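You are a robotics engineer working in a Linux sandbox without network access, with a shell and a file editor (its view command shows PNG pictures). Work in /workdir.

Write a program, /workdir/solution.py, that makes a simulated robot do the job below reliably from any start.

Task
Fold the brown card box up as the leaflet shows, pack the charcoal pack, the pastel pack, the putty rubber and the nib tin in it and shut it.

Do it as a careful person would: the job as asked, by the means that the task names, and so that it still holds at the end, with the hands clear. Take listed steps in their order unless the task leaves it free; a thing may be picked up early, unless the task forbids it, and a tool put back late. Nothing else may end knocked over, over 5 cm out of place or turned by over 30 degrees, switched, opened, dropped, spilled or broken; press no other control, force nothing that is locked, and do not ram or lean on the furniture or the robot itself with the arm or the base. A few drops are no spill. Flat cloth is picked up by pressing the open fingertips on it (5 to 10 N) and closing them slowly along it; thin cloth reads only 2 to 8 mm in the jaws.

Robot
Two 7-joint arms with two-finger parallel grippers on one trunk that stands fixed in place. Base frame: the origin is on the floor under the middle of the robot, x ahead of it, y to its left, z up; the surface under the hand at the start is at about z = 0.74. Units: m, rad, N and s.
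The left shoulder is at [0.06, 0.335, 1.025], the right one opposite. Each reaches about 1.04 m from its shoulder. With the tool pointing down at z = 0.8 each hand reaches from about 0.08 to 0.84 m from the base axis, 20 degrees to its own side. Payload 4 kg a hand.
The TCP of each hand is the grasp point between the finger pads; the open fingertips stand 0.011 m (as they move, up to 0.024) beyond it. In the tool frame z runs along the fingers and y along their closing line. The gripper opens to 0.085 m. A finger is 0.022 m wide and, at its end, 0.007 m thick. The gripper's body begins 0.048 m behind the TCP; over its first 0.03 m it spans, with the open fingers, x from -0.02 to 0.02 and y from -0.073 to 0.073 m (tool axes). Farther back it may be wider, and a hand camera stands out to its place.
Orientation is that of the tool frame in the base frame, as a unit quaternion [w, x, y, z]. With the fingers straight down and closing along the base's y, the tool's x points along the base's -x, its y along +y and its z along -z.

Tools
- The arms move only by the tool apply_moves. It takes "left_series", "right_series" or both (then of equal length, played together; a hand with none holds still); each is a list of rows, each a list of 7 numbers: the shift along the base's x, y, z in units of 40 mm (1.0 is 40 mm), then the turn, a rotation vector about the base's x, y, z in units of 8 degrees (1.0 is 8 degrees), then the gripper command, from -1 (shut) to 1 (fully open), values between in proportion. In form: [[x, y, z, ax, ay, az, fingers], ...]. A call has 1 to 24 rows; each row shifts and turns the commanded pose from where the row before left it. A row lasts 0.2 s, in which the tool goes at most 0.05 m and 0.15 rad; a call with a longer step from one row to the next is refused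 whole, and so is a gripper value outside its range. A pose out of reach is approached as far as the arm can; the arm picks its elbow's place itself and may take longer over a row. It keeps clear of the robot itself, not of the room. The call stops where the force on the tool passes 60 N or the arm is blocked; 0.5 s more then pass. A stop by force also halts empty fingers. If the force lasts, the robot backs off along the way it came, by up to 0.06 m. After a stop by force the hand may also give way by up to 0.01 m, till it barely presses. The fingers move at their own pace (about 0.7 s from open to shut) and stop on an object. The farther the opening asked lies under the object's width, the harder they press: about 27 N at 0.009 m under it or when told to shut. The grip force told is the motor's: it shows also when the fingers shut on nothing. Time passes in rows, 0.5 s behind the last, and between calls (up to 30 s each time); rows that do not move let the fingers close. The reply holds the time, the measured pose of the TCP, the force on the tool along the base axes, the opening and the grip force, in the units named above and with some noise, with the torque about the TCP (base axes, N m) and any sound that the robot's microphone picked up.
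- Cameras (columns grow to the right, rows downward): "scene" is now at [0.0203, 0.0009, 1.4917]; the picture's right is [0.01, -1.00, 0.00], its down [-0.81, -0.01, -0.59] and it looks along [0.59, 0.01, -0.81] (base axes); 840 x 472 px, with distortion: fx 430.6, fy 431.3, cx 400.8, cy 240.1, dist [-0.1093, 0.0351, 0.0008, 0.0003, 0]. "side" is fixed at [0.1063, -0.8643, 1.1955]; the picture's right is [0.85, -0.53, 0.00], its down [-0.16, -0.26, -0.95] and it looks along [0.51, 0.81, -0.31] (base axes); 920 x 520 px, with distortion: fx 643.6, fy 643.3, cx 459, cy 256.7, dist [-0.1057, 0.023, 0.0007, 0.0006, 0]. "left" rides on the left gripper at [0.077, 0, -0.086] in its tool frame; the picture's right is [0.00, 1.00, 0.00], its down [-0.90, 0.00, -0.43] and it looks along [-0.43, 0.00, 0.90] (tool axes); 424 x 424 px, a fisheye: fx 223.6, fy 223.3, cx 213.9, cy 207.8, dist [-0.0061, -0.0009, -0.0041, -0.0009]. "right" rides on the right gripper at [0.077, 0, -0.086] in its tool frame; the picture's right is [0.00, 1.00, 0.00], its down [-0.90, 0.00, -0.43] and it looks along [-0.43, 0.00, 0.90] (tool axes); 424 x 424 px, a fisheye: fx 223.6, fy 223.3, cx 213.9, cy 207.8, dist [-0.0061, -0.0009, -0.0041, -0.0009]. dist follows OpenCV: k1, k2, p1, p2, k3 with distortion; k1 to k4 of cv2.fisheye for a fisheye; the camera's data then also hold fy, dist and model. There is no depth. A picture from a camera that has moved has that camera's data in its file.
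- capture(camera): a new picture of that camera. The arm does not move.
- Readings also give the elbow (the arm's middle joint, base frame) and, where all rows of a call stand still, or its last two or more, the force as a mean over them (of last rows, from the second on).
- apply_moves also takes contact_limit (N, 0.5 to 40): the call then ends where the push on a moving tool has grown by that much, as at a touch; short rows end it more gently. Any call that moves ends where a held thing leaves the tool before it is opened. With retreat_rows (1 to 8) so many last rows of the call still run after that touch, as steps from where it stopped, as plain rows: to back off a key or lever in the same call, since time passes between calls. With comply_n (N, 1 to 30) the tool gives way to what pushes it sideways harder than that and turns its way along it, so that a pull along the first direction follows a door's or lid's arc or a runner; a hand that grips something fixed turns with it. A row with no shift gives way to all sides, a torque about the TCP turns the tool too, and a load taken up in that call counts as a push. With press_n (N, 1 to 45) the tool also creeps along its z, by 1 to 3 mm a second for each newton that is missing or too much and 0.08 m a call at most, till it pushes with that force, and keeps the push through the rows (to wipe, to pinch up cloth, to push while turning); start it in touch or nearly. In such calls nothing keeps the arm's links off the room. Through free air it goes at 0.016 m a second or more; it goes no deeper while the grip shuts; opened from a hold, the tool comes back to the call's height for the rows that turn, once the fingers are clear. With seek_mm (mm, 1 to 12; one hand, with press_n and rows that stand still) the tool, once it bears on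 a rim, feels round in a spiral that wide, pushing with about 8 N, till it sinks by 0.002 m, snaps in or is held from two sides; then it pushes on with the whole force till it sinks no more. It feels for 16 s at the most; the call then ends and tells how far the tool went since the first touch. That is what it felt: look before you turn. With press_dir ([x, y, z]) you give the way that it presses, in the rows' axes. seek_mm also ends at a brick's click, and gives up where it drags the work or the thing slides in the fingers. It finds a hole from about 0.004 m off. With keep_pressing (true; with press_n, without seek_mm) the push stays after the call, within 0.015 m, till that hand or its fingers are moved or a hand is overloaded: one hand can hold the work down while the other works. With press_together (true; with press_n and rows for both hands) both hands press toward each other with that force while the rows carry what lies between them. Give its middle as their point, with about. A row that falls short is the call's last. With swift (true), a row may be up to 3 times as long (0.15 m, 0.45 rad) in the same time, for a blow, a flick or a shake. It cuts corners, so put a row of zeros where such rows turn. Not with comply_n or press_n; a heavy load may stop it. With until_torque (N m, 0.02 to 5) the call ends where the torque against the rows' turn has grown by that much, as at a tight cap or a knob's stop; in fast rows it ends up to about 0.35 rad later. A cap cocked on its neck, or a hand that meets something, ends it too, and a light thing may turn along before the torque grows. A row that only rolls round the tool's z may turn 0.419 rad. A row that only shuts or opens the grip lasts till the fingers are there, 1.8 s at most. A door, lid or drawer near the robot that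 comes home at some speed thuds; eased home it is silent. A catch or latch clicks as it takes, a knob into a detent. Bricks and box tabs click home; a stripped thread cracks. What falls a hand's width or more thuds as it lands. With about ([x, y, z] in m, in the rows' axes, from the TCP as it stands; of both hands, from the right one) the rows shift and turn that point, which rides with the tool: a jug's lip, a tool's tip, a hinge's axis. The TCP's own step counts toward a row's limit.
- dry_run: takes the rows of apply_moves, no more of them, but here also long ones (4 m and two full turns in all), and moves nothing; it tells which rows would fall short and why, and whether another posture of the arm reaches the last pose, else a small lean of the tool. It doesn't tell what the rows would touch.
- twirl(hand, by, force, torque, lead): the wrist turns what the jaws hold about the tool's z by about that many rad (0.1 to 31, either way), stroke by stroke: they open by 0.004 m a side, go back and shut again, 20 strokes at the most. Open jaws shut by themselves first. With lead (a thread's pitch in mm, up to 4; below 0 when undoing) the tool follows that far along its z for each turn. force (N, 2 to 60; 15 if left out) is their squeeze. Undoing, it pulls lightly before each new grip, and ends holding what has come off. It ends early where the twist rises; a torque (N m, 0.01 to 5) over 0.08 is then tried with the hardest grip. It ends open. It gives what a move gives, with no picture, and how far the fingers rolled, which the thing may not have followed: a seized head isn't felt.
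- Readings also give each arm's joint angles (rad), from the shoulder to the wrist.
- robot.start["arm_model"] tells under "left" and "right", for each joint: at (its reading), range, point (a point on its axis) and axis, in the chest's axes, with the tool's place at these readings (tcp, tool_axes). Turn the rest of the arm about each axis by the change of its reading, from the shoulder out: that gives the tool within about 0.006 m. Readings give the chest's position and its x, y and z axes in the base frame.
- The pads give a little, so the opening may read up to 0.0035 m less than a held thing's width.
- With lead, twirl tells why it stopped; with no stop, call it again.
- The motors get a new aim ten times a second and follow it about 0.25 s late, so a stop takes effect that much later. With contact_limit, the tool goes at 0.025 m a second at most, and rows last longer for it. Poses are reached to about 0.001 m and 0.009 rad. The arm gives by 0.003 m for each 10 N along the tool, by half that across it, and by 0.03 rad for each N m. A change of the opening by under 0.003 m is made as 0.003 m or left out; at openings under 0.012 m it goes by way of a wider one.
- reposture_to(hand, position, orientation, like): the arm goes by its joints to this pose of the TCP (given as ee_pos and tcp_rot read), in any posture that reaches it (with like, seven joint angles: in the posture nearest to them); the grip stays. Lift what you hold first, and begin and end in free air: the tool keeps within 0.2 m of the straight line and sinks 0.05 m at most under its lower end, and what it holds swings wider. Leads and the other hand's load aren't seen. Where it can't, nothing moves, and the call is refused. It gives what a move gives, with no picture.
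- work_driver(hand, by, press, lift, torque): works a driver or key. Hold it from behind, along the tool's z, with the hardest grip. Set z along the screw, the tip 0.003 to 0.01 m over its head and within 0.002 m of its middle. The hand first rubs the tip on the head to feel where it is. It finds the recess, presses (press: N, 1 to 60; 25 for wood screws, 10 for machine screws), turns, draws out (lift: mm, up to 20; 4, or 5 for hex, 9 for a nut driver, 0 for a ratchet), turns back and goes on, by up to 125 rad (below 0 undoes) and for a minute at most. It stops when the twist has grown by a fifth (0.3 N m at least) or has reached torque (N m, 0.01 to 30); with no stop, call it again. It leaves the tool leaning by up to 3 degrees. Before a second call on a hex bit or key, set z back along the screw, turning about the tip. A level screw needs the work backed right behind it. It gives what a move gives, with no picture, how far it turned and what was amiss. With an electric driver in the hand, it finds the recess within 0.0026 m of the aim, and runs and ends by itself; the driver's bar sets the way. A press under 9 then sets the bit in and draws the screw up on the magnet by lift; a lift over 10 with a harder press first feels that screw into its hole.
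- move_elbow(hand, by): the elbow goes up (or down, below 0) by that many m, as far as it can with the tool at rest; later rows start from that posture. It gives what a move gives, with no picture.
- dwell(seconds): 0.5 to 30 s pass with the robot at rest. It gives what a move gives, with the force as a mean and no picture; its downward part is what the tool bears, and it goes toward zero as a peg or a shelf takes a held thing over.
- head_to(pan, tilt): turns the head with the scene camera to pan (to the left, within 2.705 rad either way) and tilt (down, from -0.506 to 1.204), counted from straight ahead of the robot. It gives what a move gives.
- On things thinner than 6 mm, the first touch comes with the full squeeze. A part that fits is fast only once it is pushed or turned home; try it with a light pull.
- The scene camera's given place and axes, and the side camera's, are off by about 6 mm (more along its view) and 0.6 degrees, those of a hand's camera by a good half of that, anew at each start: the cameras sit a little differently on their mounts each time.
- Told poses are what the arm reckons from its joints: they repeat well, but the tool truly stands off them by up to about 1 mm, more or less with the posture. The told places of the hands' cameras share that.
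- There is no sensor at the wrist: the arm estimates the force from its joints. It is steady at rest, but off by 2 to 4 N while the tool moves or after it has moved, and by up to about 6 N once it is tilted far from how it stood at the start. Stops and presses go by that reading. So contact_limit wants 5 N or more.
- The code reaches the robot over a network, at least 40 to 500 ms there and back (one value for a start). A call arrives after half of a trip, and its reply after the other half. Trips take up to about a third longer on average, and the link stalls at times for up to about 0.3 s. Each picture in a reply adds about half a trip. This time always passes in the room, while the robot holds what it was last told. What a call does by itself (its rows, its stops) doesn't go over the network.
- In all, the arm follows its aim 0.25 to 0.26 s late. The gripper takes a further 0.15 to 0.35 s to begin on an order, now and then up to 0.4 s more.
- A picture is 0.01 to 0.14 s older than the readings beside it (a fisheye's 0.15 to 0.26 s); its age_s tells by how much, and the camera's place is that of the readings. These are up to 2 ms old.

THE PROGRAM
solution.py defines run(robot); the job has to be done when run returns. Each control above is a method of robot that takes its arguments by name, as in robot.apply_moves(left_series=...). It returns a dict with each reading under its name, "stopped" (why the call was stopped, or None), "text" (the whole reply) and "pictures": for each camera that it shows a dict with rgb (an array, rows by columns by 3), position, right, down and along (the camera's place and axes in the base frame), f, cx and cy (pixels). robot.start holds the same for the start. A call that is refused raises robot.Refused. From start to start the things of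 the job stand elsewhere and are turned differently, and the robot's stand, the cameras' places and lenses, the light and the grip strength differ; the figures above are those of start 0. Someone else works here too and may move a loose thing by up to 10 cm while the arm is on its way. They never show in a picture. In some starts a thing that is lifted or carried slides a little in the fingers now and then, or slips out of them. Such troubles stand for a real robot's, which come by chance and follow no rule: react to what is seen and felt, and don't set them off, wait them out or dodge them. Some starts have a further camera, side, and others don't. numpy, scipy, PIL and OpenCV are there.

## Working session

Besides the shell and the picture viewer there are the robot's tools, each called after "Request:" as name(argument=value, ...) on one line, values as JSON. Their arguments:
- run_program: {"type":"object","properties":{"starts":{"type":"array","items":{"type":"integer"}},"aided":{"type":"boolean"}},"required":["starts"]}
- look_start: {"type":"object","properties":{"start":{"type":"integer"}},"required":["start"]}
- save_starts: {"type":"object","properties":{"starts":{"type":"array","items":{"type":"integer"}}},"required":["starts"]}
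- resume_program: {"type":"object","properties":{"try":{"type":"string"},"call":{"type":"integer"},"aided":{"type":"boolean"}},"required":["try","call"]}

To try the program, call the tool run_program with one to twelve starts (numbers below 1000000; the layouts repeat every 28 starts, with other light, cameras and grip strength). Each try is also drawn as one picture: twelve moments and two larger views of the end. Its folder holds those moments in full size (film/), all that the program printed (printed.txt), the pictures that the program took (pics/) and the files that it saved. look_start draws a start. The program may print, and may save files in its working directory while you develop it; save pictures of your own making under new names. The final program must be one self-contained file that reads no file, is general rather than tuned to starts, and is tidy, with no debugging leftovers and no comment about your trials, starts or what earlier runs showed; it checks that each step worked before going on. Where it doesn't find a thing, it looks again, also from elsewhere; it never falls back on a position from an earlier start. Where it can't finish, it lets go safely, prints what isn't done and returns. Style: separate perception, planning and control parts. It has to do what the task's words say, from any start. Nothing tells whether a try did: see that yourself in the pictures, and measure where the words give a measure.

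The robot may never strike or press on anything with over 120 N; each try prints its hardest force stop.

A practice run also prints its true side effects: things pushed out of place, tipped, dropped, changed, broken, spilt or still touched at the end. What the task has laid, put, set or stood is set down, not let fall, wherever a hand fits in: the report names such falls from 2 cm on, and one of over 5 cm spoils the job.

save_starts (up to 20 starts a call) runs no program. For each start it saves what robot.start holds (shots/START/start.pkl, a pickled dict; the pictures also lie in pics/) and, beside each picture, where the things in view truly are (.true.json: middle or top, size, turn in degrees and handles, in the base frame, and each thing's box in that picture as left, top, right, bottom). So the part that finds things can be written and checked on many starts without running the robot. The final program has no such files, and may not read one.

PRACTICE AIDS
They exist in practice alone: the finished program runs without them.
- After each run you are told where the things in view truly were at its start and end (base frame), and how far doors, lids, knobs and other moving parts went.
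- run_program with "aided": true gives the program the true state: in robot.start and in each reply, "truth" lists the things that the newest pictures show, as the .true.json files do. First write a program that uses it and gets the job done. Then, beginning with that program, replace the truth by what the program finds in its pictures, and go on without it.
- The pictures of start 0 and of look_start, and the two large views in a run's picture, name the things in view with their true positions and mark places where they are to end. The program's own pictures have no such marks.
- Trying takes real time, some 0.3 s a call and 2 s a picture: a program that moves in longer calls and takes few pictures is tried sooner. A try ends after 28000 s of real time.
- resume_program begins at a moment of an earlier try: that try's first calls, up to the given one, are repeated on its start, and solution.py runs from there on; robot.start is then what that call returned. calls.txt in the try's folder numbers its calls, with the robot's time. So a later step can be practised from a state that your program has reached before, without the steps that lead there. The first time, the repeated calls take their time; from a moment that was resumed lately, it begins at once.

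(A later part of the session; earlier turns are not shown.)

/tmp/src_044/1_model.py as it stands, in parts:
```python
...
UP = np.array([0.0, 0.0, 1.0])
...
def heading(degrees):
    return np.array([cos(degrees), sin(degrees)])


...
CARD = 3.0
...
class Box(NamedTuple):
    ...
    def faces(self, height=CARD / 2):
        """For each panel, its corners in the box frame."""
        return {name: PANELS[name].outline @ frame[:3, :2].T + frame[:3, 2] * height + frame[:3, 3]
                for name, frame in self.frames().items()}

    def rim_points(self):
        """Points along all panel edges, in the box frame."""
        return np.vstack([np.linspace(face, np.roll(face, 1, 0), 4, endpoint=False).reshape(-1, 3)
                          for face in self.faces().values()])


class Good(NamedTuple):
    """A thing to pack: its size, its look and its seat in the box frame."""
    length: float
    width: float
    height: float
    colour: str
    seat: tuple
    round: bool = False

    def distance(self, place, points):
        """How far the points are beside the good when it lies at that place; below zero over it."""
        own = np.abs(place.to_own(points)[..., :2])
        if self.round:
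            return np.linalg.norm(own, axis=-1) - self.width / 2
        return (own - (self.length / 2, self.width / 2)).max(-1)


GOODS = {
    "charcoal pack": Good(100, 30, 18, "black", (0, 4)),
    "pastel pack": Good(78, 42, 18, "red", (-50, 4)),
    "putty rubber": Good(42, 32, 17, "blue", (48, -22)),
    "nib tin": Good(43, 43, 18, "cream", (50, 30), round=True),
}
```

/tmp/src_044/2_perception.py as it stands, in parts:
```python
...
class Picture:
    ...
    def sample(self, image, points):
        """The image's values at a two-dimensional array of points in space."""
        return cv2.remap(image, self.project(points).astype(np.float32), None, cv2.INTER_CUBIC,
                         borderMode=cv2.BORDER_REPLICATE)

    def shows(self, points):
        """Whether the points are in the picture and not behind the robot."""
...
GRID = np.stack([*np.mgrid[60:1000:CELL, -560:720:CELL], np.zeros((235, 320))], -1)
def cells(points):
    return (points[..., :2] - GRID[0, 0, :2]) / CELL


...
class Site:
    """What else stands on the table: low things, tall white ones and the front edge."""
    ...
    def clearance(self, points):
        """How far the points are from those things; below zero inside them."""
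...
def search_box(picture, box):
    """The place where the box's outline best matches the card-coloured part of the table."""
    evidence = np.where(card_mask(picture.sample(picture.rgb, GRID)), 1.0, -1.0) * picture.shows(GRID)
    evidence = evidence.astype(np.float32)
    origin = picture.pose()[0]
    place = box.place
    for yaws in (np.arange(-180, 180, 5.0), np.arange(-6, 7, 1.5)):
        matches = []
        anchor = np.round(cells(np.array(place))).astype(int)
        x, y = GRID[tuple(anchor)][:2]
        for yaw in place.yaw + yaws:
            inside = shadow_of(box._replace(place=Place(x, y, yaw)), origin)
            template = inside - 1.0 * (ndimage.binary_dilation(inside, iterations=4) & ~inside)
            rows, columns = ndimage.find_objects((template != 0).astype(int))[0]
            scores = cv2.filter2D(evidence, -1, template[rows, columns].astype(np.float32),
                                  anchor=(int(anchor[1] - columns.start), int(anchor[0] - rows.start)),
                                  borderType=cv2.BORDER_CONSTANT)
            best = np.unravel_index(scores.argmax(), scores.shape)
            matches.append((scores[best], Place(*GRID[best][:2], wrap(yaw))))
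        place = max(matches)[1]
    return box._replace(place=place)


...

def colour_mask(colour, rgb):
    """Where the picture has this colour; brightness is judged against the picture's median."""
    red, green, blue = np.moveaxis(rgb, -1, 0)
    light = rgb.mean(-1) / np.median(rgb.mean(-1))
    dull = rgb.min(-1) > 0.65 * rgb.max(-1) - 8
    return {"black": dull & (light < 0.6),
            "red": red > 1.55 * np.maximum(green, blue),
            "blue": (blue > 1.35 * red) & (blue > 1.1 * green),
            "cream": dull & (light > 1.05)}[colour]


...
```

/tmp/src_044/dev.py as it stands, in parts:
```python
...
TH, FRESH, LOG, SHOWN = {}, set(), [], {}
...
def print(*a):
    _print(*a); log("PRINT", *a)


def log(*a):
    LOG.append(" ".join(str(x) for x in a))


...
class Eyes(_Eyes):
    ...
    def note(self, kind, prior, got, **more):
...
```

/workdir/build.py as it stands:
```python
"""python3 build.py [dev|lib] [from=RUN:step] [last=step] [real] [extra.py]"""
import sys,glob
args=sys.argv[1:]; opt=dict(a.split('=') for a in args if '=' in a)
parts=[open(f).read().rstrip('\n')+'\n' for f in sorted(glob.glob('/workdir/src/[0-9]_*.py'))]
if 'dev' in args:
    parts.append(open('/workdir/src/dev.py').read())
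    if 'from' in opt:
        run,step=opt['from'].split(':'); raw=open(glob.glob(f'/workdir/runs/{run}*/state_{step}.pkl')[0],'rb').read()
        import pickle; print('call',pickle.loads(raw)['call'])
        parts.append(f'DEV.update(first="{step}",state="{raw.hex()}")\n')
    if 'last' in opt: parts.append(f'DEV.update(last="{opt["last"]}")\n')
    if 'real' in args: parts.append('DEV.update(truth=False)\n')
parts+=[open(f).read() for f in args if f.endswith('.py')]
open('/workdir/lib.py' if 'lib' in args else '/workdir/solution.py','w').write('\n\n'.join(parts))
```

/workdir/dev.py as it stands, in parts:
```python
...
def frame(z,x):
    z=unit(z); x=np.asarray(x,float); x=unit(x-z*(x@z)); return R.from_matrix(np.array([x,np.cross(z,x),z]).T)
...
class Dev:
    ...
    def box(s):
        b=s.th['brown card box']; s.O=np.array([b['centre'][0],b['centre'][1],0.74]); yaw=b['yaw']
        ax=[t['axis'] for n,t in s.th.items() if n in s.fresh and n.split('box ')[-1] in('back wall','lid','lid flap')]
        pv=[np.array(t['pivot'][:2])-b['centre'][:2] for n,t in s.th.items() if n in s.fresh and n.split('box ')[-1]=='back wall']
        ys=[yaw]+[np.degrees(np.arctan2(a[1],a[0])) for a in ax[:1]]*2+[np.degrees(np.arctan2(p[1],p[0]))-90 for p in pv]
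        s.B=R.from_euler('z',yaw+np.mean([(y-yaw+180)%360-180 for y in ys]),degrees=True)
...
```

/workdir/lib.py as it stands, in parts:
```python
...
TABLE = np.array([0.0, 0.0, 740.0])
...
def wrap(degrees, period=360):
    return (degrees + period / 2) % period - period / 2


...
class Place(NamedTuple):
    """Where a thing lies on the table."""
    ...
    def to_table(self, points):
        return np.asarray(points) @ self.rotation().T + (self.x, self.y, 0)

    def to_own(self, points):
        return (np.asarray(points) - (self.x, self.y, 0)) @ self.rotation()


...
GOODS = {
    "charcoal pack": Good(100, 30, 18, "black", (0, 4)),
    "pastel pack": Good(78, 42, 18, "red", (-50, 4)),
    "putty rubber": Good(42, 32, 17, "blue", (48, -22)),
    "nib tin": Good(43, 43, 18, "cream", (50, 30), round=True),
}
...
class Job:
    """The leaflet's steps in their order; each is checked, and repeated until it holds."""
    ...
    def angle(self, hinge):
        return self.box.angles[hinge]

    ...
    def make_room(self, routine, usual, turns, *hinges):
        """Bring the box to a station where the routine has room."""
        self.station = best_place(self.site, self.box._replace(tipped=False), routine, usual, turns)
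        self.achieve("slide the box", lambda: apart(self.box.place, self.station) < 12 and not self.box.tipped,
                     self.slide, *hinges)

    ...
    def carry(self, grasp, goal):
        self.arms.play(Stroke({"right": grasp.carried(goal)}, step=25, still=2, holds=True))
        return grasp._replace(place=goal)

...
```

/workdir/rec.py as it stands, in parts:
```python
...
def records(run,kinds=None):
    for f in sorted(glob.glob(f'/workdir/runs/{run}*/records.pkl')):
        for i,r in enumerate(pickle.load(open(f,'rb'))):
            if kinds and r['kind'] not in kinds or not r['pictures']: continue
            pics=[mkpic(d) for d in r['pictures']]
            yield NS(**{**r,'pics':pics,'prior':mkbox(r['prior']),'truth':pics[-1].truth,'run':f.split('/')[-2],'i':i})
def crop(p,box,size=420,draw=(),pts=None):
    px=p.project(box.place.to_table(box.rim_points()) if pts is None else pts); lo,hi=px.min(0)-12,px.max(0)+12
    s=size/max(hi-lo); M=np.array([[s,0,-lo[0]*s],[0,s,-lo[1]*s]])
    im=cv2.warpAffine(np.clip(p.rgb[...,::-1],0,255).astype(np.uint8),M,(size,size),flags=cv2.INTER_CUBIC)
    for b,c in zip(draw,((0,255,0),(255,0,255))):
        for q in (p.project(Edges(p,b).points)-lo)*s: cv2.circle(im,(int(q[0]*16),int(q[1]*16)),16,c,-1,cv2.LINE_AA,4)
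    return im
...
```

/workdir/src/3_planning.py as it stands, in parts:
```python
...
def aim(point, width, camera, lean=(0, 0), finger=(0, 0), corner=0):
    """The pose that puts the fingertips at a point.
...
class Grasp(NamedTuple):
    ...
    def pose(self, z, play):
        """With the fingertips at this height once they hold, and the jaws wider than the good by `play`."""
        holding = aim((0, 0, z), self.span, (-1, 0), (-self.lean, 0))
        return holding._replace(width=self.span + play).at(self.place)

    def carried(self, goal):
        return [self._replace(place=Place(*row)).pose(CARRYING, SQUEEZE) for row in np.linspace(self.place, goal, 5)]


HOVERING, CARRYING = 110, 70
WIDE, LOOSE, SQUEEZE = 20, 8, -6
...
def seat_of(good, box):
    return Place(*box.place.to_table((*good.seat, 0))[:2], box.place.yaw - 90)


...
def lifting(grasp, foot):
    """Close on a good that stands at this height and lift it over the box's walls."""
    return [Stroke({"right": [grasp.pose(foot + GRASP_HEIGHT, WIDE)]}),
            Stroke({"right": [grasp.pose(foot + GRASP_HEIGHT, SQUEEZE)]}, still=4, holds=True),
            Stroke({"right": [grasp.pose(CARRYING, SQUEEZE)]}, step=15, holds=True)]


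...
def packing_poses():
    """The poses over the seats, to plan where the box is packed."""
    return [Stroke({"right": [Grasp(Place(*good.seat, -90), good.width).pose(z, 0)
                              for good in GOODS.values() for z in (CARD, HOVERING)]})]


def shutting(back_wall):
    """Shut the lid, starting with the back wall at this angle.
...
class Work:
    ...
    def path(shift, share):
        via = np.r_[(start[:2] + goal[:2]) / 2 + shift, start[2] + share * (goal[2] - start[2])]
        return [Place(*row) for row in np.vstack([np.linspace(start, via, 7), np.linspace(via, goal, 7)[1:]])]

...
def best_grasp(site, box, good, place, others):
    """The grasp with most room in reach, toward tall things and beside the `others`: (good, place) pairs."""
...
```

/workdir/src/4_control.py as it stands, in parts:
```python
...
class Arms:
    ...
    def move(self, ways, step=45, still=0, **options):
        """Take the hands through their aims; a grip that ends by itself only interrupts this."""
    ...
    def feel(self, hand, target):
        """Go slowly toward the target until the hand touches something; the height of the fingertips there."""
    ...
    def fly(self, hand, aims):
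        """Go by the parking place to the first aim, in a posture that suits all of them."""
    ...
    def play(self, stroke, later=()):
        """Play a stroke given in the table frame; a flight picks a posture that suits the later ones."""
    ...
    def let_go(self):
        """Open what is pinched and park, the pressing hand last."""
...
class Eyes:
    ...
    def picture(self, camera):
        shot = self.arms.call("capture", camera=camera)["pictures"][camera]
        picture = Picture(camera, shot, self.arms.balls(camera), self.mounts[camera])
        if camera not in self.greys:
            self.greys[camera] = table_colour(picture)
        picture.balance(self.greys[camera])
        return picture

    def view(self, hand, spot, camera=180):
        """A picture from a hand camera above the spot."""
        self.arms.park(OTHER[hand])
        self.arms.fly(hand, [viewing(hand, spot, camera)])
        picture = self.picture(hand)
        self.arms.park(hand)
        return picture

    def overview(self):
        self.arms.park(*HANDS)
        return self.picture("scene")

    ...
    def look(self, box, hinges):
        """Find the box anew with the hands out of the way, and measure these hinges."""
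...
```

View /workdir/runs/048_start4/film.png

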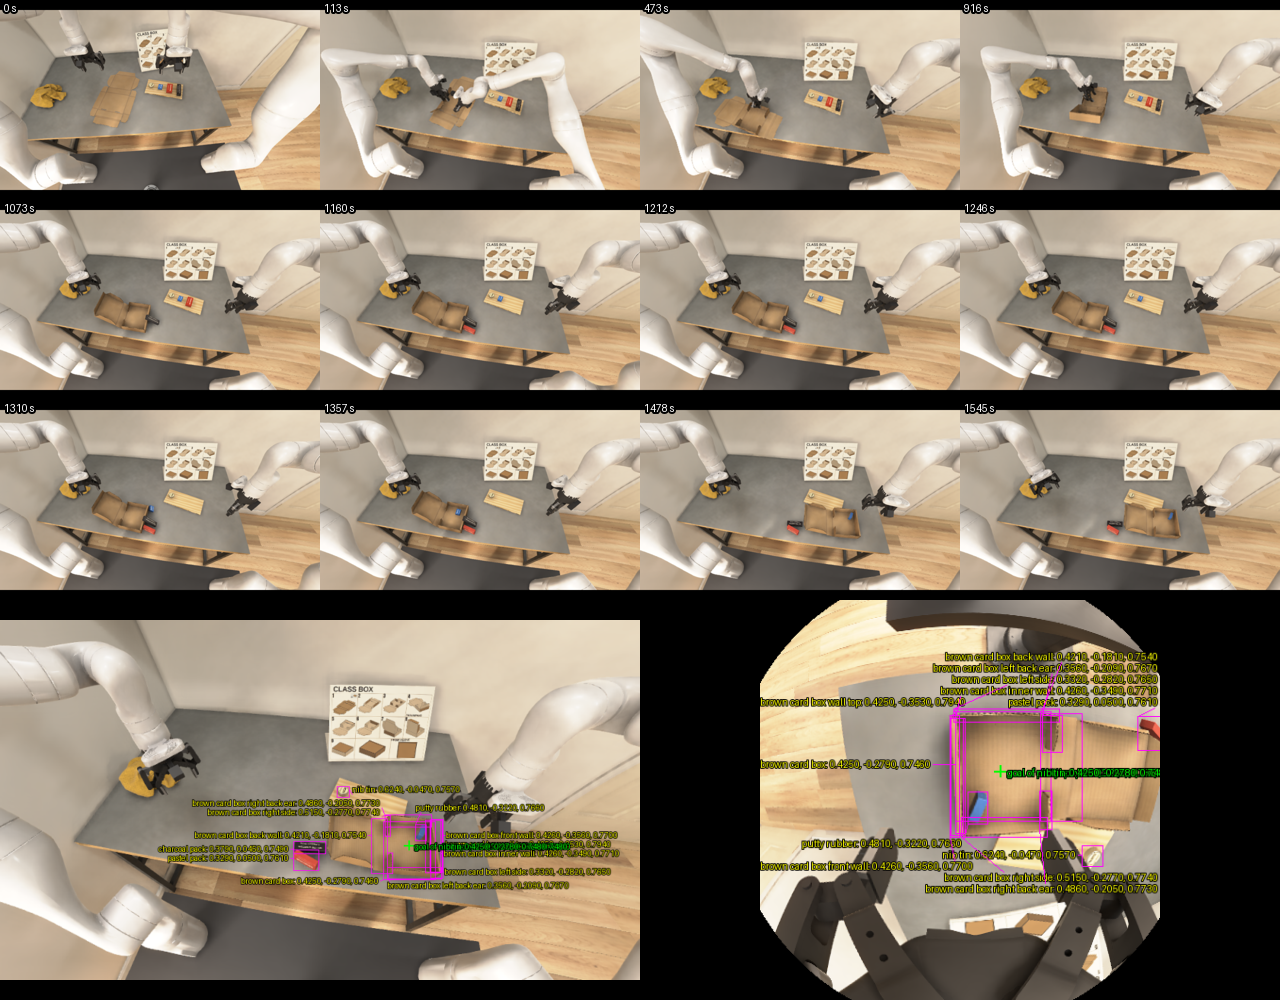

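```bash
cd /workdir
cat > /tmp/collect.py <<'EOF'
# ---- collect fallen views ---------------------------------------------------
RNG = np.random.default_rng()


def collect(self):
    routine = packing_poses() + shutting(self.angle("back wall"))
    self.make_room(routine, Place(410, 180, 0), (0, -10, 10), "back wall")
    names = list(GOODS)
    for name in ["nib tin"] * 3 + list(RNG.permutation(names[:3])):
        good = GOODS[name]
        t = TH[name]
        if t["foot_top_z"][1] - t["foot_top_z"][0] > 0.021:
            continue
        try:
            place = Place(*np.array(t["centre"][:2]) * 1000, t["yaw"])
            grasp = best_grasp(self.site, self.box, good, place, [])
            seat = seat_of(good, self.box)
            self.arms.fly("right", [grasp.pose(HOVERING, WIDE), *grasp.carried(seat)])
            self.arms.move({"right": [grasp.pose(55, WIDE)]})
            for stroke in lifting(grasp, self.arms.feel("right", grasp.pose(-12, WIDE))):
                self.arms.play(stroke)
            y = -73 + RNG.uniform(-1, 1) * (good.length / 2)
            at = Place(*self.box.place.to_table((good.seat[0] + RNG.uniform(-15, 5), y, 0))[:2], seat.yaw + RNG.uniform(-25, 25))
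            grasp = self.carry(grasp, at)
            self.arms.move({"right": [grasp.pose(CARRYING, 20)]}, still=4)
        except Trouble as trouble:
            print("test pick", trouble)
            self.arms.move({"right": [self.arms.aim["right"]._replace(width=70)]}, still=2)
        self.arms.let_go()
        self.look()
        t = TH[name]
        spot = np.array(t["centre"][:2]) * 1000
        self.eyes.overview()
        for hand, shift, camera in (("right", (0, -170), 180), ("left", (0, 170), 180), ("right", (120, 0), 0), ("right", (0, 0), 180)):
            self.eyes.view(hand, spot + shift, camera)
        self.eyes.note("fallen", self.box, None, name=name)
        log("TRUTH", TH[name])
        print("DROPPED", name, self.box.place.to_own(np.array(t["centre"]) * 1000 - TABLE), t["foot_top_z"], round(wrap(t["yaw"] - self.box.place.yaw, 180)))


collect.__name__ = "pack"
Job.pack = collect
EOF
python3 build.py dev real from=044_start4:pack last=pack /tmp/collect.py; cat rec.py
```

```text
call 343
"""Load dev records: for r in records(run): r.kind, r.pics, r.prior, r.truth"""
import sys,pickle,glob; sys.path.insert(0,'/workdir')
from lib import *
from types import SimpleNamespace as NS
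np.set_printoptions(suppress=True,precision=1,linewidth=200)
def mkbox(t): return t and Box(Place(*t[0]),*t[1:])
def mkpic(d):
    p=Picture(d['camera'],{**d['shot'],'rgb':cv2.imdecode(d['shot']['rgb'],1)},d['balls'],d['mount']); p.balance(d['grey']); p.truth=mkbox(d['truth']); p.things=d['things']; p.call=d['call']; return p
def records(run,kinds=None):
    for f in sorted(glob.glob(f'/workdir/runs/{run}*/records.pkl')):
        for i,r in enumerate(pickle.load(open(f,'rb'))):
            if kinds and r['kind'] not in kinds or not r['pictures']: continue
            pics=[mkpic(d) for d in r['pictures']]
            yield NS(**{**r,'pics':pics,'prior':mkbox(r['prior']),'truth':pics[-1].truth,'run':f.split('/')[-2],'i':i})
def crop(p,box,size=420,draw=(),pts=None):
    px=p.project(box.place.to_table(box.rim_points()) if pts is None else pts); lo,hi=px.min(0)-12,px.max(0)+12
    s=size/max(hi-lo); M=np.array([[s,0,-lo[0]*s],[0,s,-lo[1]*s]])
    im=cv2.warpAffine(np.clip(p.rgb[...,::-1],0,255).astype(np.uint8),M,(size,size),flags=cv2.INTER_CUBIC)
    for b,c in zip(draw,((0,255,0),(255,0,255))):
        for q in (p.project(Edges(p,b).points)-lo)*s: cv2.circle(im,(int(q[0]*16),int(q[1]*16)),16,c,-1,cv2.LINE_AA,4)
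    return im
def records_of(run,i):
    r=pickle.load(open(f'/workdir/runs/{run}/records.pkl','rb'))[i]
    pics=[mkpic(d) for d in r['pictures']]
    yield NS(**{**r,'pics':pics,'prior':mkbox(r['prior']),'truth':pics[-1].truth,'run':run,'i':i})
```

Request:
resume_program(try="044_start4", call=343, aided=true)

```text
start 4: the program ran to its end; ended at 1394 s after 185 calls; force stops 0; side effects: cb nibs on the floor; charcoal pack was let fall 2 cm into its place; putty rubber was let fall 5 cm into its place; picture: runs/049_start4/film.png
truly, at the start (base frame, m): brown card box middle [0.503, 0.227, 0.741], turned -105.0 degrees; charcoal pack middle [0.567, -0.249, 0.757], turned 168.0 degrees; brown card box inside top [0.505, 0.226, 0.743], turned -105.0 degrees; pastel pack middle [0.586, -0.182, 0.757], turned 166.0 degrees; putty rubber middle [0.605, -0.114, 0.756], turned 163.0 degrees; nib tin middle [0.624, -0.047, 0.757], turned 164.0 degrees; brown card box left side middle [0.534, 0.338, 0.741], turned to 0.0 degrees (shut 90.0, open 0.0); brown card box back wall middle [0.6, 0.2, 0.741], turned to -0.0 degrees (shut 90.0, open 0.0); brown card box front wall middle [0.407, 0.254, 0.741], turned to -0.0 degrees (shut 90.0, open 0.0); brown card box left back ear middle [0.63, 0.311, 0.741], turned to 0.0 degrees (shut 90.0, open 0.0); brown card box left front ear middle [0.435, 0.365, 0.741], turned to -0.0 degrees (shut 90.0, open 0.0); brown card box wall top middle [0.381, 0.261, 0.741], turned to -0.0 degrees (shut 90.0, open 0.0); brown card box right side middle [0.473, 0.116, 0.741], turned to 0.0 degrees (shut 90.0, open 0.0); brown card box inner wall middle [0.355, 0.268, 0.741], turned to 0.0 degrees (shut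 90.0, open 0.0); brown card box right back ear middle [0.569, 0.09, 0.741], turned to 0.0 degrees (shut 90.0, open 0.0); brown card box right front ear middle [0.374, 0.143, 0.741], turned to -0.0 degrees (shut 90.0, open 0.0)
truly, at the end (base frame, m): brown card box middle [0.404, 0.173, 0.741], turned -1.0 degrees; charcoal pack middle [0.389, 0.049, 0.76], turned 40.0 degrees; brown card box inside top [0.404, 0.174, 0.743], turned -1.0 degrees; pastel pack middle [0.343, 0.056, 0.779], turned -50.0 degrees; putty rubber middle [0.427, 0.047, 0.748], turned -132.0 degrees; nib tin middle [0.906, -0.309, 0.021], turned -145.0 degrees; brown card box lid flap middle [0.407, 0.398, 0.875], turned to 61.9 degrees (shut 90.0, open 0.0); brown card box lid middle [0.406, 0.344, 0.813], turned to -0.8 degrees (shut 90.0, open 0.0); brown card box left lid wing middle [0.321, 0.337, 0.829], turned to 96.0 degrees (shut 90.0, open 0.0); brown card box right lid wing middle [0.492, 0.335, 0.829], turned to 93.4 degrees (shut 90.0, open 0.0); brown card box back wall middle [0.405, 0.268, 0.756], turned to 37.6 degrees (shut 90.0, open 0.0); brown card box left back ear middle [0.34, 0.246, 0.765], turned to 92.0 degrees (shut 90.0, open 0.0); brown card box right back ear middle [0.471, 0.244, 0.765], turned to 92.3 degrees (shut 90.0, open 0.0); brown card box left side middle [0.313, 0.174, 0.765], turned to 89.2 degrees (shut 90.0, open 0.0); brown card box right side middle [0.496, 0.172, 0.765], turned to 89.2 degrees (shut 90.0, open 0.0); brown card box wall top middle [0.404, 0.099, 0.789], turned to 84.7 degrees (shut 90.0, open 0.0)
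truly, parts that move: brown card box left side turns from 90 (shut) to 0 (open) degrees: 0 at the start, 0 to 89.2 on the way, 89.2 at the end; brown card box back wall turns from 90 (shut) to 0 (open) degrees: -0 at the start, -0 to 38 on the way, 37.6 at the end; brown card box front wall turns from 90 (shut) to 0 (open) degrees: -0 at the start, -0 to 89.6 on the way, 89.4 at the end; brown card box left back ear turns from 90 (shut) to 0 (open) degrees: 0 at the start, 0 to 92.1 on the way, 92 at the end; brown card box left front ear turns from 90 (shut) to 0 (open) degrees: -0 at the start, -0 to 89.6 on the way, 89.6 at the end; brown card box wall top turns from 90 (shut) to 0 (open) degrees: -0 at the start, -0 to 86.9 on the way, 84.7 at the end; brown card box right side turns from 90 (shut) to 0 (open) degrees: 0 at the start, 0 to 89.2 on the way, 89.2 at the end; brown card box inner wall turns from 90 (shut) to 0 (open) degrees: 0 at the start, 0 to 94.4 on the way, 94.4 at the end
DROPPED nib tin [ 39.2 -29.4  12. ] [0.743, 0.761] 13
DROPPED nib tin [  3.8 -94.2  21. ] [0.739, 0.783] -87
DROPPED putty rubber [  28.5 -125.1    8. ] [0.74, 0.757] 50
DROPPED charcoal pack [  -8.1 -123.8   34. ] [0.74, 0.808] 61
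DROPPED pastel pack [ -58.3 -119.8   39. ] [0.74, 0.818] -49
DONE 185 352
```

```bash
cd /workdir && python3 build.py lib && grep -a "TRUTH\|MOVED.*nib\|thud" runs/049_start4/log.txt | cut -c1-330 && cat > /tmp/v1.py <<'EOF'
import sys; sys.path.insert(0,'/workdir')
from rec import *
rows=[]
for r in records(sys.argv[1],['fallen']):
    c=np.array(r.pics[-1].things[r.name]['centre'])*1000-TABLE
    pts=c+np.array(list(product((-55,55),(-55,55),(0,))))
    rows.append(np.hstack([crop(p,None,220,pts=pts) for p in r.pics]))
cv2.imwrite('/workdir/pics/m.png',np.vstack(rows))
EOF
python3 /tmp/v1.py 049
```

```text
   MOVED 34 apply_moves nib tin [ -1.  37. -61.] 31
TRUTH {'name': 'nib tin', 'centre': [0.441, 0.142, 0.752], 'size': [0.043, 0.043, 0.018], 'yaw': -169.0, 'tilt': 180, 'foot_top_z': [0.743, 0.761]}
   MOVED 66 apply_moves nib tin [-40.  -3. -49.] -71
TRUTH {'name': 'nib tin', 'centre': [0.405, 0.078, 0.761], 'size': [0.043, 0.043, 0.018], 'yaw': 92.0, 'tilt': 84, 'foot_top_z': [0.739, 0.783]}
   MOVED 98 apply_moves nib tin [ 425.   95. -740.] 74
   ! 98  thud
   MOVED 99 apply_moves nib tin [   7. -498.    0.] 7
   MOVED 100 capture nib tin [-25.   0.   0.] 3
   MOVED 101 reposture_to nib tin [ 69. 365.   0.] 135
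   MOVED 102 apply_moves nib tin [-202. -290.    0.] -173
   MOVED 103 capture nib tin [-7. 11.  0.] 119
   MOVED 104 apply_moves nib tin [195. 282.   0.] -84
   MOVED 105 capture nib tin [ 87. -45.   0.] -43
   MOVED 106 reposture_to nib tin [ -48. -307.    0.] 85
TRUTH {'name': 'putty rubber', 'centre': [0.427, 0.047, 0.748], 'size': [0.042, 0.032, 0.017], 'yaw': -132.0, 'tilt': 180, 'foot_top_z': [0.74, 0.757]}
TRUTH {'name': 'charcoal pack', 'centre': [0.392, 0.049, 0.774], 'size': [0.1, 0.03, 0.018], 'yaw': 60.0, 'tilt': 30, 'foot_top_z': [0.74, 0.808]}
TRUTH {'name': 'pastel pack', 'centre': [0.343, 0.056, 0.779], 'size': [0.078, 0.042, 0.018], 'yaw': -50.0, 'tilt': 90, 'foot_top_z': [0.74, 0.818]}
```

View /workdir/pics/m.png

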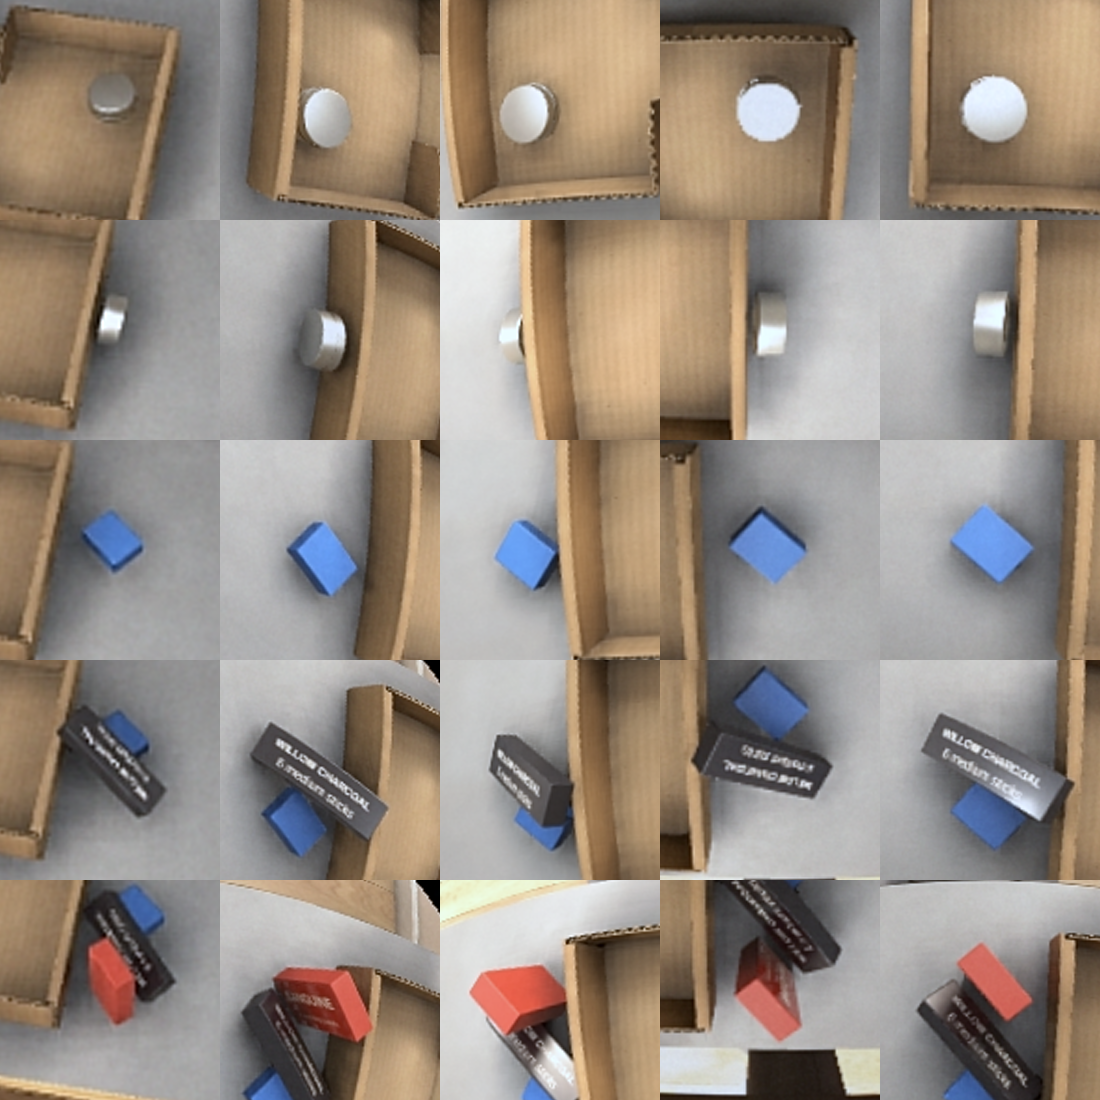

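```bash
cd /workdir && python3 - <<'EOF'
def sub(path, old, new):
    s=open(path).read(); assert s.count(old)==1,(path,old,s.count(old)); open(path,'w').write(s.replace(old,new))
M='src/1_model.py'; E='src/2_perception.py'
sub(M,'''    def rim_points(self):
        """Points along all panel edges, in the box frame."""
        return np.vstack([np.linspace(face, np.roll(face, 1, 0), 4, endpoint=False).reshape(-1, 3)''','''    def rim_points(self, count=4):
        """So many points along each panel edge, in the box frame."""
        return np.vstack([np.linspace(face, np.roll(face, 1, 0), count, endpoint=False).reshape(-1, 3)''')
sub(M,'''class Good(NamedTuple):
''','''class Lie(NamedTuple):
    """How a good lies: the rectangle round it seen from above, its top's height and the way it faces."""
    place: Place
    length: float
    width: float
    top: float
    normal: np.ndarray = UP

    def is_flat(self):
        return self.normal[2] > 0.95


class Good(NamedTuple):
''')
sub(M,'''        return (own - (self.length / 2, self.width / 2)).max(-1)
''','''        return (own - (self.length / 2, self.width / 2)).max(-1)

    def corners(self):
        """Its corners about its middle; a round good counts as twelve-sided."""
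        rim = heading(np.arange(0, 360, 30)).T if self.round else product((-1, 1), (-1, 1))
        return np.array([(x, y, z) for x, y in rim for z in (-1, 1)]) * self[:3] / 2

    def flat_at(self, place):
        return Lie(place, self.length, self.width, self.height + CARD)
''')
s=open(E).read()
i=s.index('def colour_mask(colour, rgb):')
s=s[:i]+'''class Patch:
    """A square of a picture as it falls on a level plane: its edges and its colours."""

    def __init__(self, picture, site, middle, span, cell, height):
        steps = np.arange(-span, span + cell, cell)
        self.points = np.stack([*np.meshgrid(middle[0] + steps, middle[1] + steps, indexing="ij"),
                                np.full((len(steps),) * 2, height)], -1)
        self.cell = cell
        self.origin = picture.pose()[0]
        self.rgb = np.maximum(picture.sample(picture.rgb, self.points), 1)
        self.shown = (picture.shows(self.points) & (self.points[..., 0] > site.front)
                      & (site.clearance(self.points + UP * 60) > 0))
        slopes = sum(part * ndimage.gaussian_filter(np.log(self.rgb + 15), (1, 1, 0), order=order)
                     for part, order in ((1, (1, 0, 0)), (1j, (0, 1, 0))))
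        # Squaring doubles an edge's direction, so dark-to-light and light-to-dark count alike.
        self.edges = (slopes ** 2).sum(-1) / ((abs(slopes) ** 2).sum(-1) + 3 * 0.025 ** 2) * self.shown

    def coloured(self, colour):
        """Where the patch has this colour; brightness is judged against its median."""
        red, green, blue = np.moveaxis(self.rgb, -1, 0)
        light = self.rgb.mean(-1) / np.median(self.rgb.mean(-1))
        dull = self.rgb.min(-1) > 0.65 * self.rgb.max(-1) - 8
        return self.shown & {"black": dull & (light < 0.6),
                             "red": red > 1.55 * np.maximum(green, blue),
                             "blue": (blue > 1.35 * red) & (blue > 1.1 * green),
                             "cream": dull & (light > 1.05),
                             "metal": dull & (light > 0.6)}[colour]

    def silhouette_scores(self, colour, solids):
        """For solids given by their corners, how well their silhouettes match the edges and that colour mask."""
        rays = solids - self.origin
        corner = self.points[0, 0] - self.origin
        spots = (rays[..., :2] * corner[2] / rays[..., 2:] - corner[:2]) / self.cell
        outline = np.take_along_axis(spots @ (1, 1j), (spots @ heading(np.arange(0, 361, 15))).argmax(1), 1)
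        sides = np.diff(outline)
        rim = outline[:, :-1, None] + sides[..., None] * np.linspace(0.1, 0.9, 5)
        middle = outline.mean(1)[:, None, None]
        weights = abs(sides) / abs(sides).sum(1, keepdims=True)

        def along(image, places):
            rows, columns = (np.clip(np.round(part), 0, len(image) - 1).astype(int)
                             for part in (places.real, places.imag))
            return image[rows, columns].mean(-1) * weights

        edged = -(along(self.edges, rim) * np.exp(-2j * np.angle(sides))).real.sum(1)
        filled = along(colour, middle + 0.8 * (rim - middle)).sum(1)
        return edged * np.minimum(filled / 0.4, 1) + 0.4 * filled


def search_good(picture, site, good, middle, span, cell):
    """The best match of a flat good's colour, outline and lettering within `span` of `middle`: (score, place)."""
    patch = Patch(picture, site, middle, span, cell, good.height + 6.0)
    colour = patch.coloured(good.colour)
    green = np.log(patch.rgb[..., 1] + 15)
    marks = abs(green - ndimage.median_filter(green, int(6 / cell) * 2 + 1)) > 0.1

    def matched(image, template):
        return cv2.filter2D(image.astype(np.float32), -1, template.astype(np.float32),
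                            borderType=cv2.BORDER_CONSTANT)

    half = int((good.length / 2 + 20) / cell)
    offsets = np.stack([*np.mgrid[-half:half + 1, -half:half + 1], np.zeros((2 * half + 1,) * 2)], -1) * cell
    matches = []
    for yaw in (0,) if good.round else range(0, 180, int(4 * cell)):
        distance = good.distance(Place(0, 0, yaw), offsets)
        normal = np.gradient(distance, axis=0) + 1j * np.gradient(distance, axis=1)
        outline = np.exp(-(distance / (cell + 0.5)) ** 2) * normal ** 2
        outline /= abs(outline).sum()
        inside, ring = distance < -1, (distance > 3) & (distance < 14)
        filled = matched(colour, inside / inside.sum())
        scores = matched(patch.edges.real, outline.real) + matched(patch.edges.imag, outline.imag)
        lettering = matched(marks, (distance < -7) / (distance < -7).sum())
        scores *= np.minimum(filled / 0.4, 1)
        scores += 0.4 * (filled - matched(colour, ring / ring.sum()) * (not good.round))
        scores *= np.clip(lettering / 0.2, 0.3, 1)
        best = np.unravel_index(scores.argmax(), scores.shape)
        matches.append((float(scores[best]), Place(*patch.points[best][:2], yaw)))
    return max(matches)


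def fit_good(pictures, site, good, middle):
    """The best match of a good that may lie any way near `middle`, seen from several sides: (score, lie).

    A trial is a row of x, y, the height of the good's lowest corner and three Euler angles.
    """
    patches = [Patch(picture, site, middle, 190, 1.5, 20.0) for picture in pictures]
    colours = [patch.coloured("metal" if good.round else good.colour) for patch in patches]
    chance = np.random.default_rng(0)

    def solids(trials):
        rots = Rotation.from_euler("ZYX", trials[:, 3:], degrees=True).as_matrix()
        corners = good.corners() @ rots.transpose(0, 2, 1)
        return corners + (trials[:, :3] - UP * corners[..., 2:].min(1))[:, None], rots

    def scores(trials):
        corners, _ = solids(trials)
        return np.mean([patch.silhouette_scores(colour, corners) for patch, colour in zip(patches, colours)], 0)

    trials = chance.uniform((-100, -100, 0, -180, -90, -90), (100, 100, 50, 180, 90, 90), (30000, 6))
    trials[:, :2] += middle
    for column, usual, share in ((2, CARD, 0.8), (4, 90, 0.5), (4, 0, 0.5), (5, 90, 0.7), (5, 0, 0.6)):
        trials[chance.random(len(trials)) < share, column] = usual
    trials = trials[np.argsort(np.concatenate([scores(part) for part in np.split(trials, 10)]))[-80:]]
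    for noise in np.geomspace(7, 0.7, 20):
        nudges = chance.normal(size=(len(trials), 25, 6)) * (chance.random((len(trials), 25, 6)) < 0.6)
        nudges[:, 0] = 0
        variants = trials[:, None] + nudges * (1, 1, 0.7, 2.5, 2.5, 2.5) * noise
        variants[..., 2] = np.maximum(variants[..., 2], 0)
        matches = scores(variants.reshape(-1, 6)).reshape(len(trials), -1)
        trials = variants[np.arange(len(trials)), matches.argmax(1)]
    corners, rot = (part[matches.max(1).argmax()] for part in solids(trials))
    (x, y), (length, width), yaw = cv2.minAreaRect(corners[:, :2].astype(np.float32))
    return matches.max(), Lie(Place(x, y, yaw + 90 * (width > length)), max(length, width), min(length, width),
                              corners[:, 2].max(), rot[:, 2] * np.copysign(1, rot[2, 2]))
'''
open(E,'w').write(s)
sub(E,'''            rows, columns = ndimage.find_objects((template != 0).astype(int))[0]
''','''            used = template != 0
            used[tuple(anchor)] = True
            rows, columns = ndimage.find_objects(used.astype(int))[0]
''')
sub(E,'''        anchor = np.round(cells(np.array(place))).astype(int)
''','''        anchor = np.clip(np.round(cells(np.array(place))), 50, np.array(GRID.shape[:2]) - 50).astype(int)
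''')
EOF
python3 build.py lib && cat > /tmp/v2.py <<'EOF'
import os; os.environ["OMP_NUM_THREADS"]="1"
import sys,time; sys.path.insert(0,'/workdir')
from rec import *
rng=np.random.default_rng(1)
for run in sys.argv[1:]:
  for r in records(run,['fallen']):
    t=r.pics[-1].things[r.name]; c=np.array(t['centre'])*1000-TABLE
    site=Site(r.pics[0],r.prior); t0=time.time()
    s,lie=fit_good(r.pics,site,GOODS[r.name],c[:2]+rng.uniform(-60,60,2))
    print(r.run,r.i,r.name[:6],round(s,2),np.array(lie.place[:2])-c[:2],'yaw',round(wrap(lie.place.yaw,180)),round(wrap(t['yaw'],180)),np.array(lie[1:4]),round(t['foot_top_z'][1]*1000-740),'tilt',round(np.degrees(np.arccos(lie.normal[2]))),t.get('tilt'),round(time.time()-t0,1),
      'others',[round(fit_good(r.pics,site,g,c[:2])[0],2) for n,g in GOODS.items() if np.linalg.norm(np.array(r.pics[-1].things[n]['centre'][:2])*1000-c[:2])>170])
EOF
python3 /tmp/v2.py 049
```

```text
049_start4 4 nib ti 1.04 [-0.2  2.9] yaw -83 11 [44.3 42.2 28.3] 21 tilt 12 180 3.0 others [np.float64(0.44), np.float64(0.16), np.float64(0.03)]
049_start4 6 nib ti 0.91 [ 0.1 -0.1] yaw -3 -88 [43.  19.6 43.7] 43 tilt 88 84 3.0 others [np.float64(0.55), np.float64(0.2), np.float64(0.0)]
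049_start4 8 putty  1.21 [0.5 0.8] yaw 49 48 [42.1 32.3 17.8] 17 tilt 1 180 2.4 others [np.float64(0.65), np.float64(0.16), np.float64(0.64)]
049_start4 10 charco 1.0 [2.2 2.1] yaw 59 60 [98.7 32.9 69.4] 68 tilt 31 30 2.2 others [np.float64(0.13), np.float64(0.61)]
049_start4 12 pastel 1.12 [0.3 1.5] yaw 40 -50 [42.5 18.9 78.8] 78 tilt 89 90 2.2 others [np.float64(0.64)]
```

```bash
cd /workdir && grep -h -A1 "held thing" runs/044_start*/log.txt | grep -v "^--" | sed -E 's/[0-9]+ stopped/stopped/; s/; the commanded.*//; s/F\[.*//' | paste - - | sed -E 's/ +/ /g; s/row [0-9]+//' | awk '{ $1=""; print }' | sed -E 's/\t? [0-9]+ (fly )?([lr]) \[[^]]*\]/ \1\2/' | sort | uniq -c | sort -rn | head -20; grep -hE "^ +[0-9]+  l .* w[0-9]{1,2} F" runs/044_start*/log.txt | grep -E " (2[0-4]\.[0-9]?) *\] w([0-9]|1[0-9]) " | grep -oE "w[0-9]+" | sort | uniq -c; grep -hE -A1 "held.* 2[0-9]$" runs/044_start*/log.txt | grep -oE " w[0-9]+" | sort | uniq -c
```

```text
     12  stopped in (left hand): the held thing left the tool l w0
      2  stopped in (left hand): the held thing left the tool l w57
      1  stopped in (right hand): the held thing left the tool r w36
      1  stopped in (right hand): the held thing left the tool r w24
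      1  stopped in (right hand): the held thing left the tool look 97 [454.4 204.4 -89.7] err [ 0.9 0.3 -0. ] {'LS': (87, 87), 'RS': (86, 86)}
      1  stopped in (right hand): the held thing left the tool look 97 [451.2 203.2 -90. ] err [1.6 1.4 0.5] {'LS': (86, 87), 'RS': (85, 86)}
      1  stopped in (right hand): the held thing left the tool look 55 [515.3 24. -79.6] err [ 0.6 -1. -0.4] {'LS': (86, 86), 'RS': (0, -3)}
      1  stopped in (right hand): the held thing left the tool look 55 [441. 157. -85.5] err [ 1.6 1.7 -0.3] {'LS': (87, 88), 'RS': (0, 2)}
      1  stopped in (right hand): the held thing left the tool look 335 [382.7 211. -90.3] tipped err [-1.3 0.3 -0.3] {'LLW': (96, 96)}
      1  stopped in (right hand): the held thing left the tool look 322 [384.5 213.3 -90.1] tipped err [-0.3 0.9 -0.1] {'LLW': (94, 93)}
      1  stopped in (right hand): the held thing left the tool look 320 [378.8 210.2 -89.6] tipped err [ 0. -1. 0.2] {'LLW': (96, 95)}
      1  stopped in (right hand): the held thing left the tool look 318 [385.2 210.1 -90. ] tipped err [-1.6 -0.6 -0.5] {'LLW': (96, 93)}
      1  stopped in (right hand): the held thing left the tool look 309 [383.6 209.9 -89.8] tipped err [-2.1 1.5 -0.6] {'LF': (58, 47)}
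      1  stopped in (right hand): the held thing left the tool look 296 [384.1 213.8 -90.5] tipped err [-0.8 0.3 0.4] {'LF': (56, 56)}
      1  stopped in (right hand): the held thing left the tool look 294 [379.5 210.4 -89.8] tipped err [-0.8 -0.6 0.3] {'LF': (62, 51)}
      1  stopped in (right hand): the held thing left the tool look 154 [445.6 250.4 -89.7] err [1.2 1.4 0.2] {'LS': (86, 87), 'RS': (85, 86), 'LBE': (93, 96), 'RBE': (-10, -11), 'LFE': (95, 94), 'RFE': (-10, -10)}
      1  stopped in (left hand): the held thing left the tool r w51
      1  stopped in (left hand): the held thing left the tool look 98 [454.1 207.4 -89.8] err [ 1.5 -0.2 -0.5] {'LS': (86, 87), 'RS': (85, 86)}
      1  stopped in (left hand): the held thing left the tool look 97 [453. 206.2 -90. ] err [ 1.4 1.6 -0.2] {'LS': (87, 88), 'RS': (86, 85)}
      1  stopped in (left hand): the held thing left the tool look 88 [444. 244.8 -90. ] err [1.6 1.7 0.3] {'LS': (86, 88), 'RS': (0, 2)}
     32 w0
     83 w10
      1 w11
      4 w12
     72 w3
     14 w9
      1  w28
     23  w29
      2  w30
     43  w42
      2  w43
```

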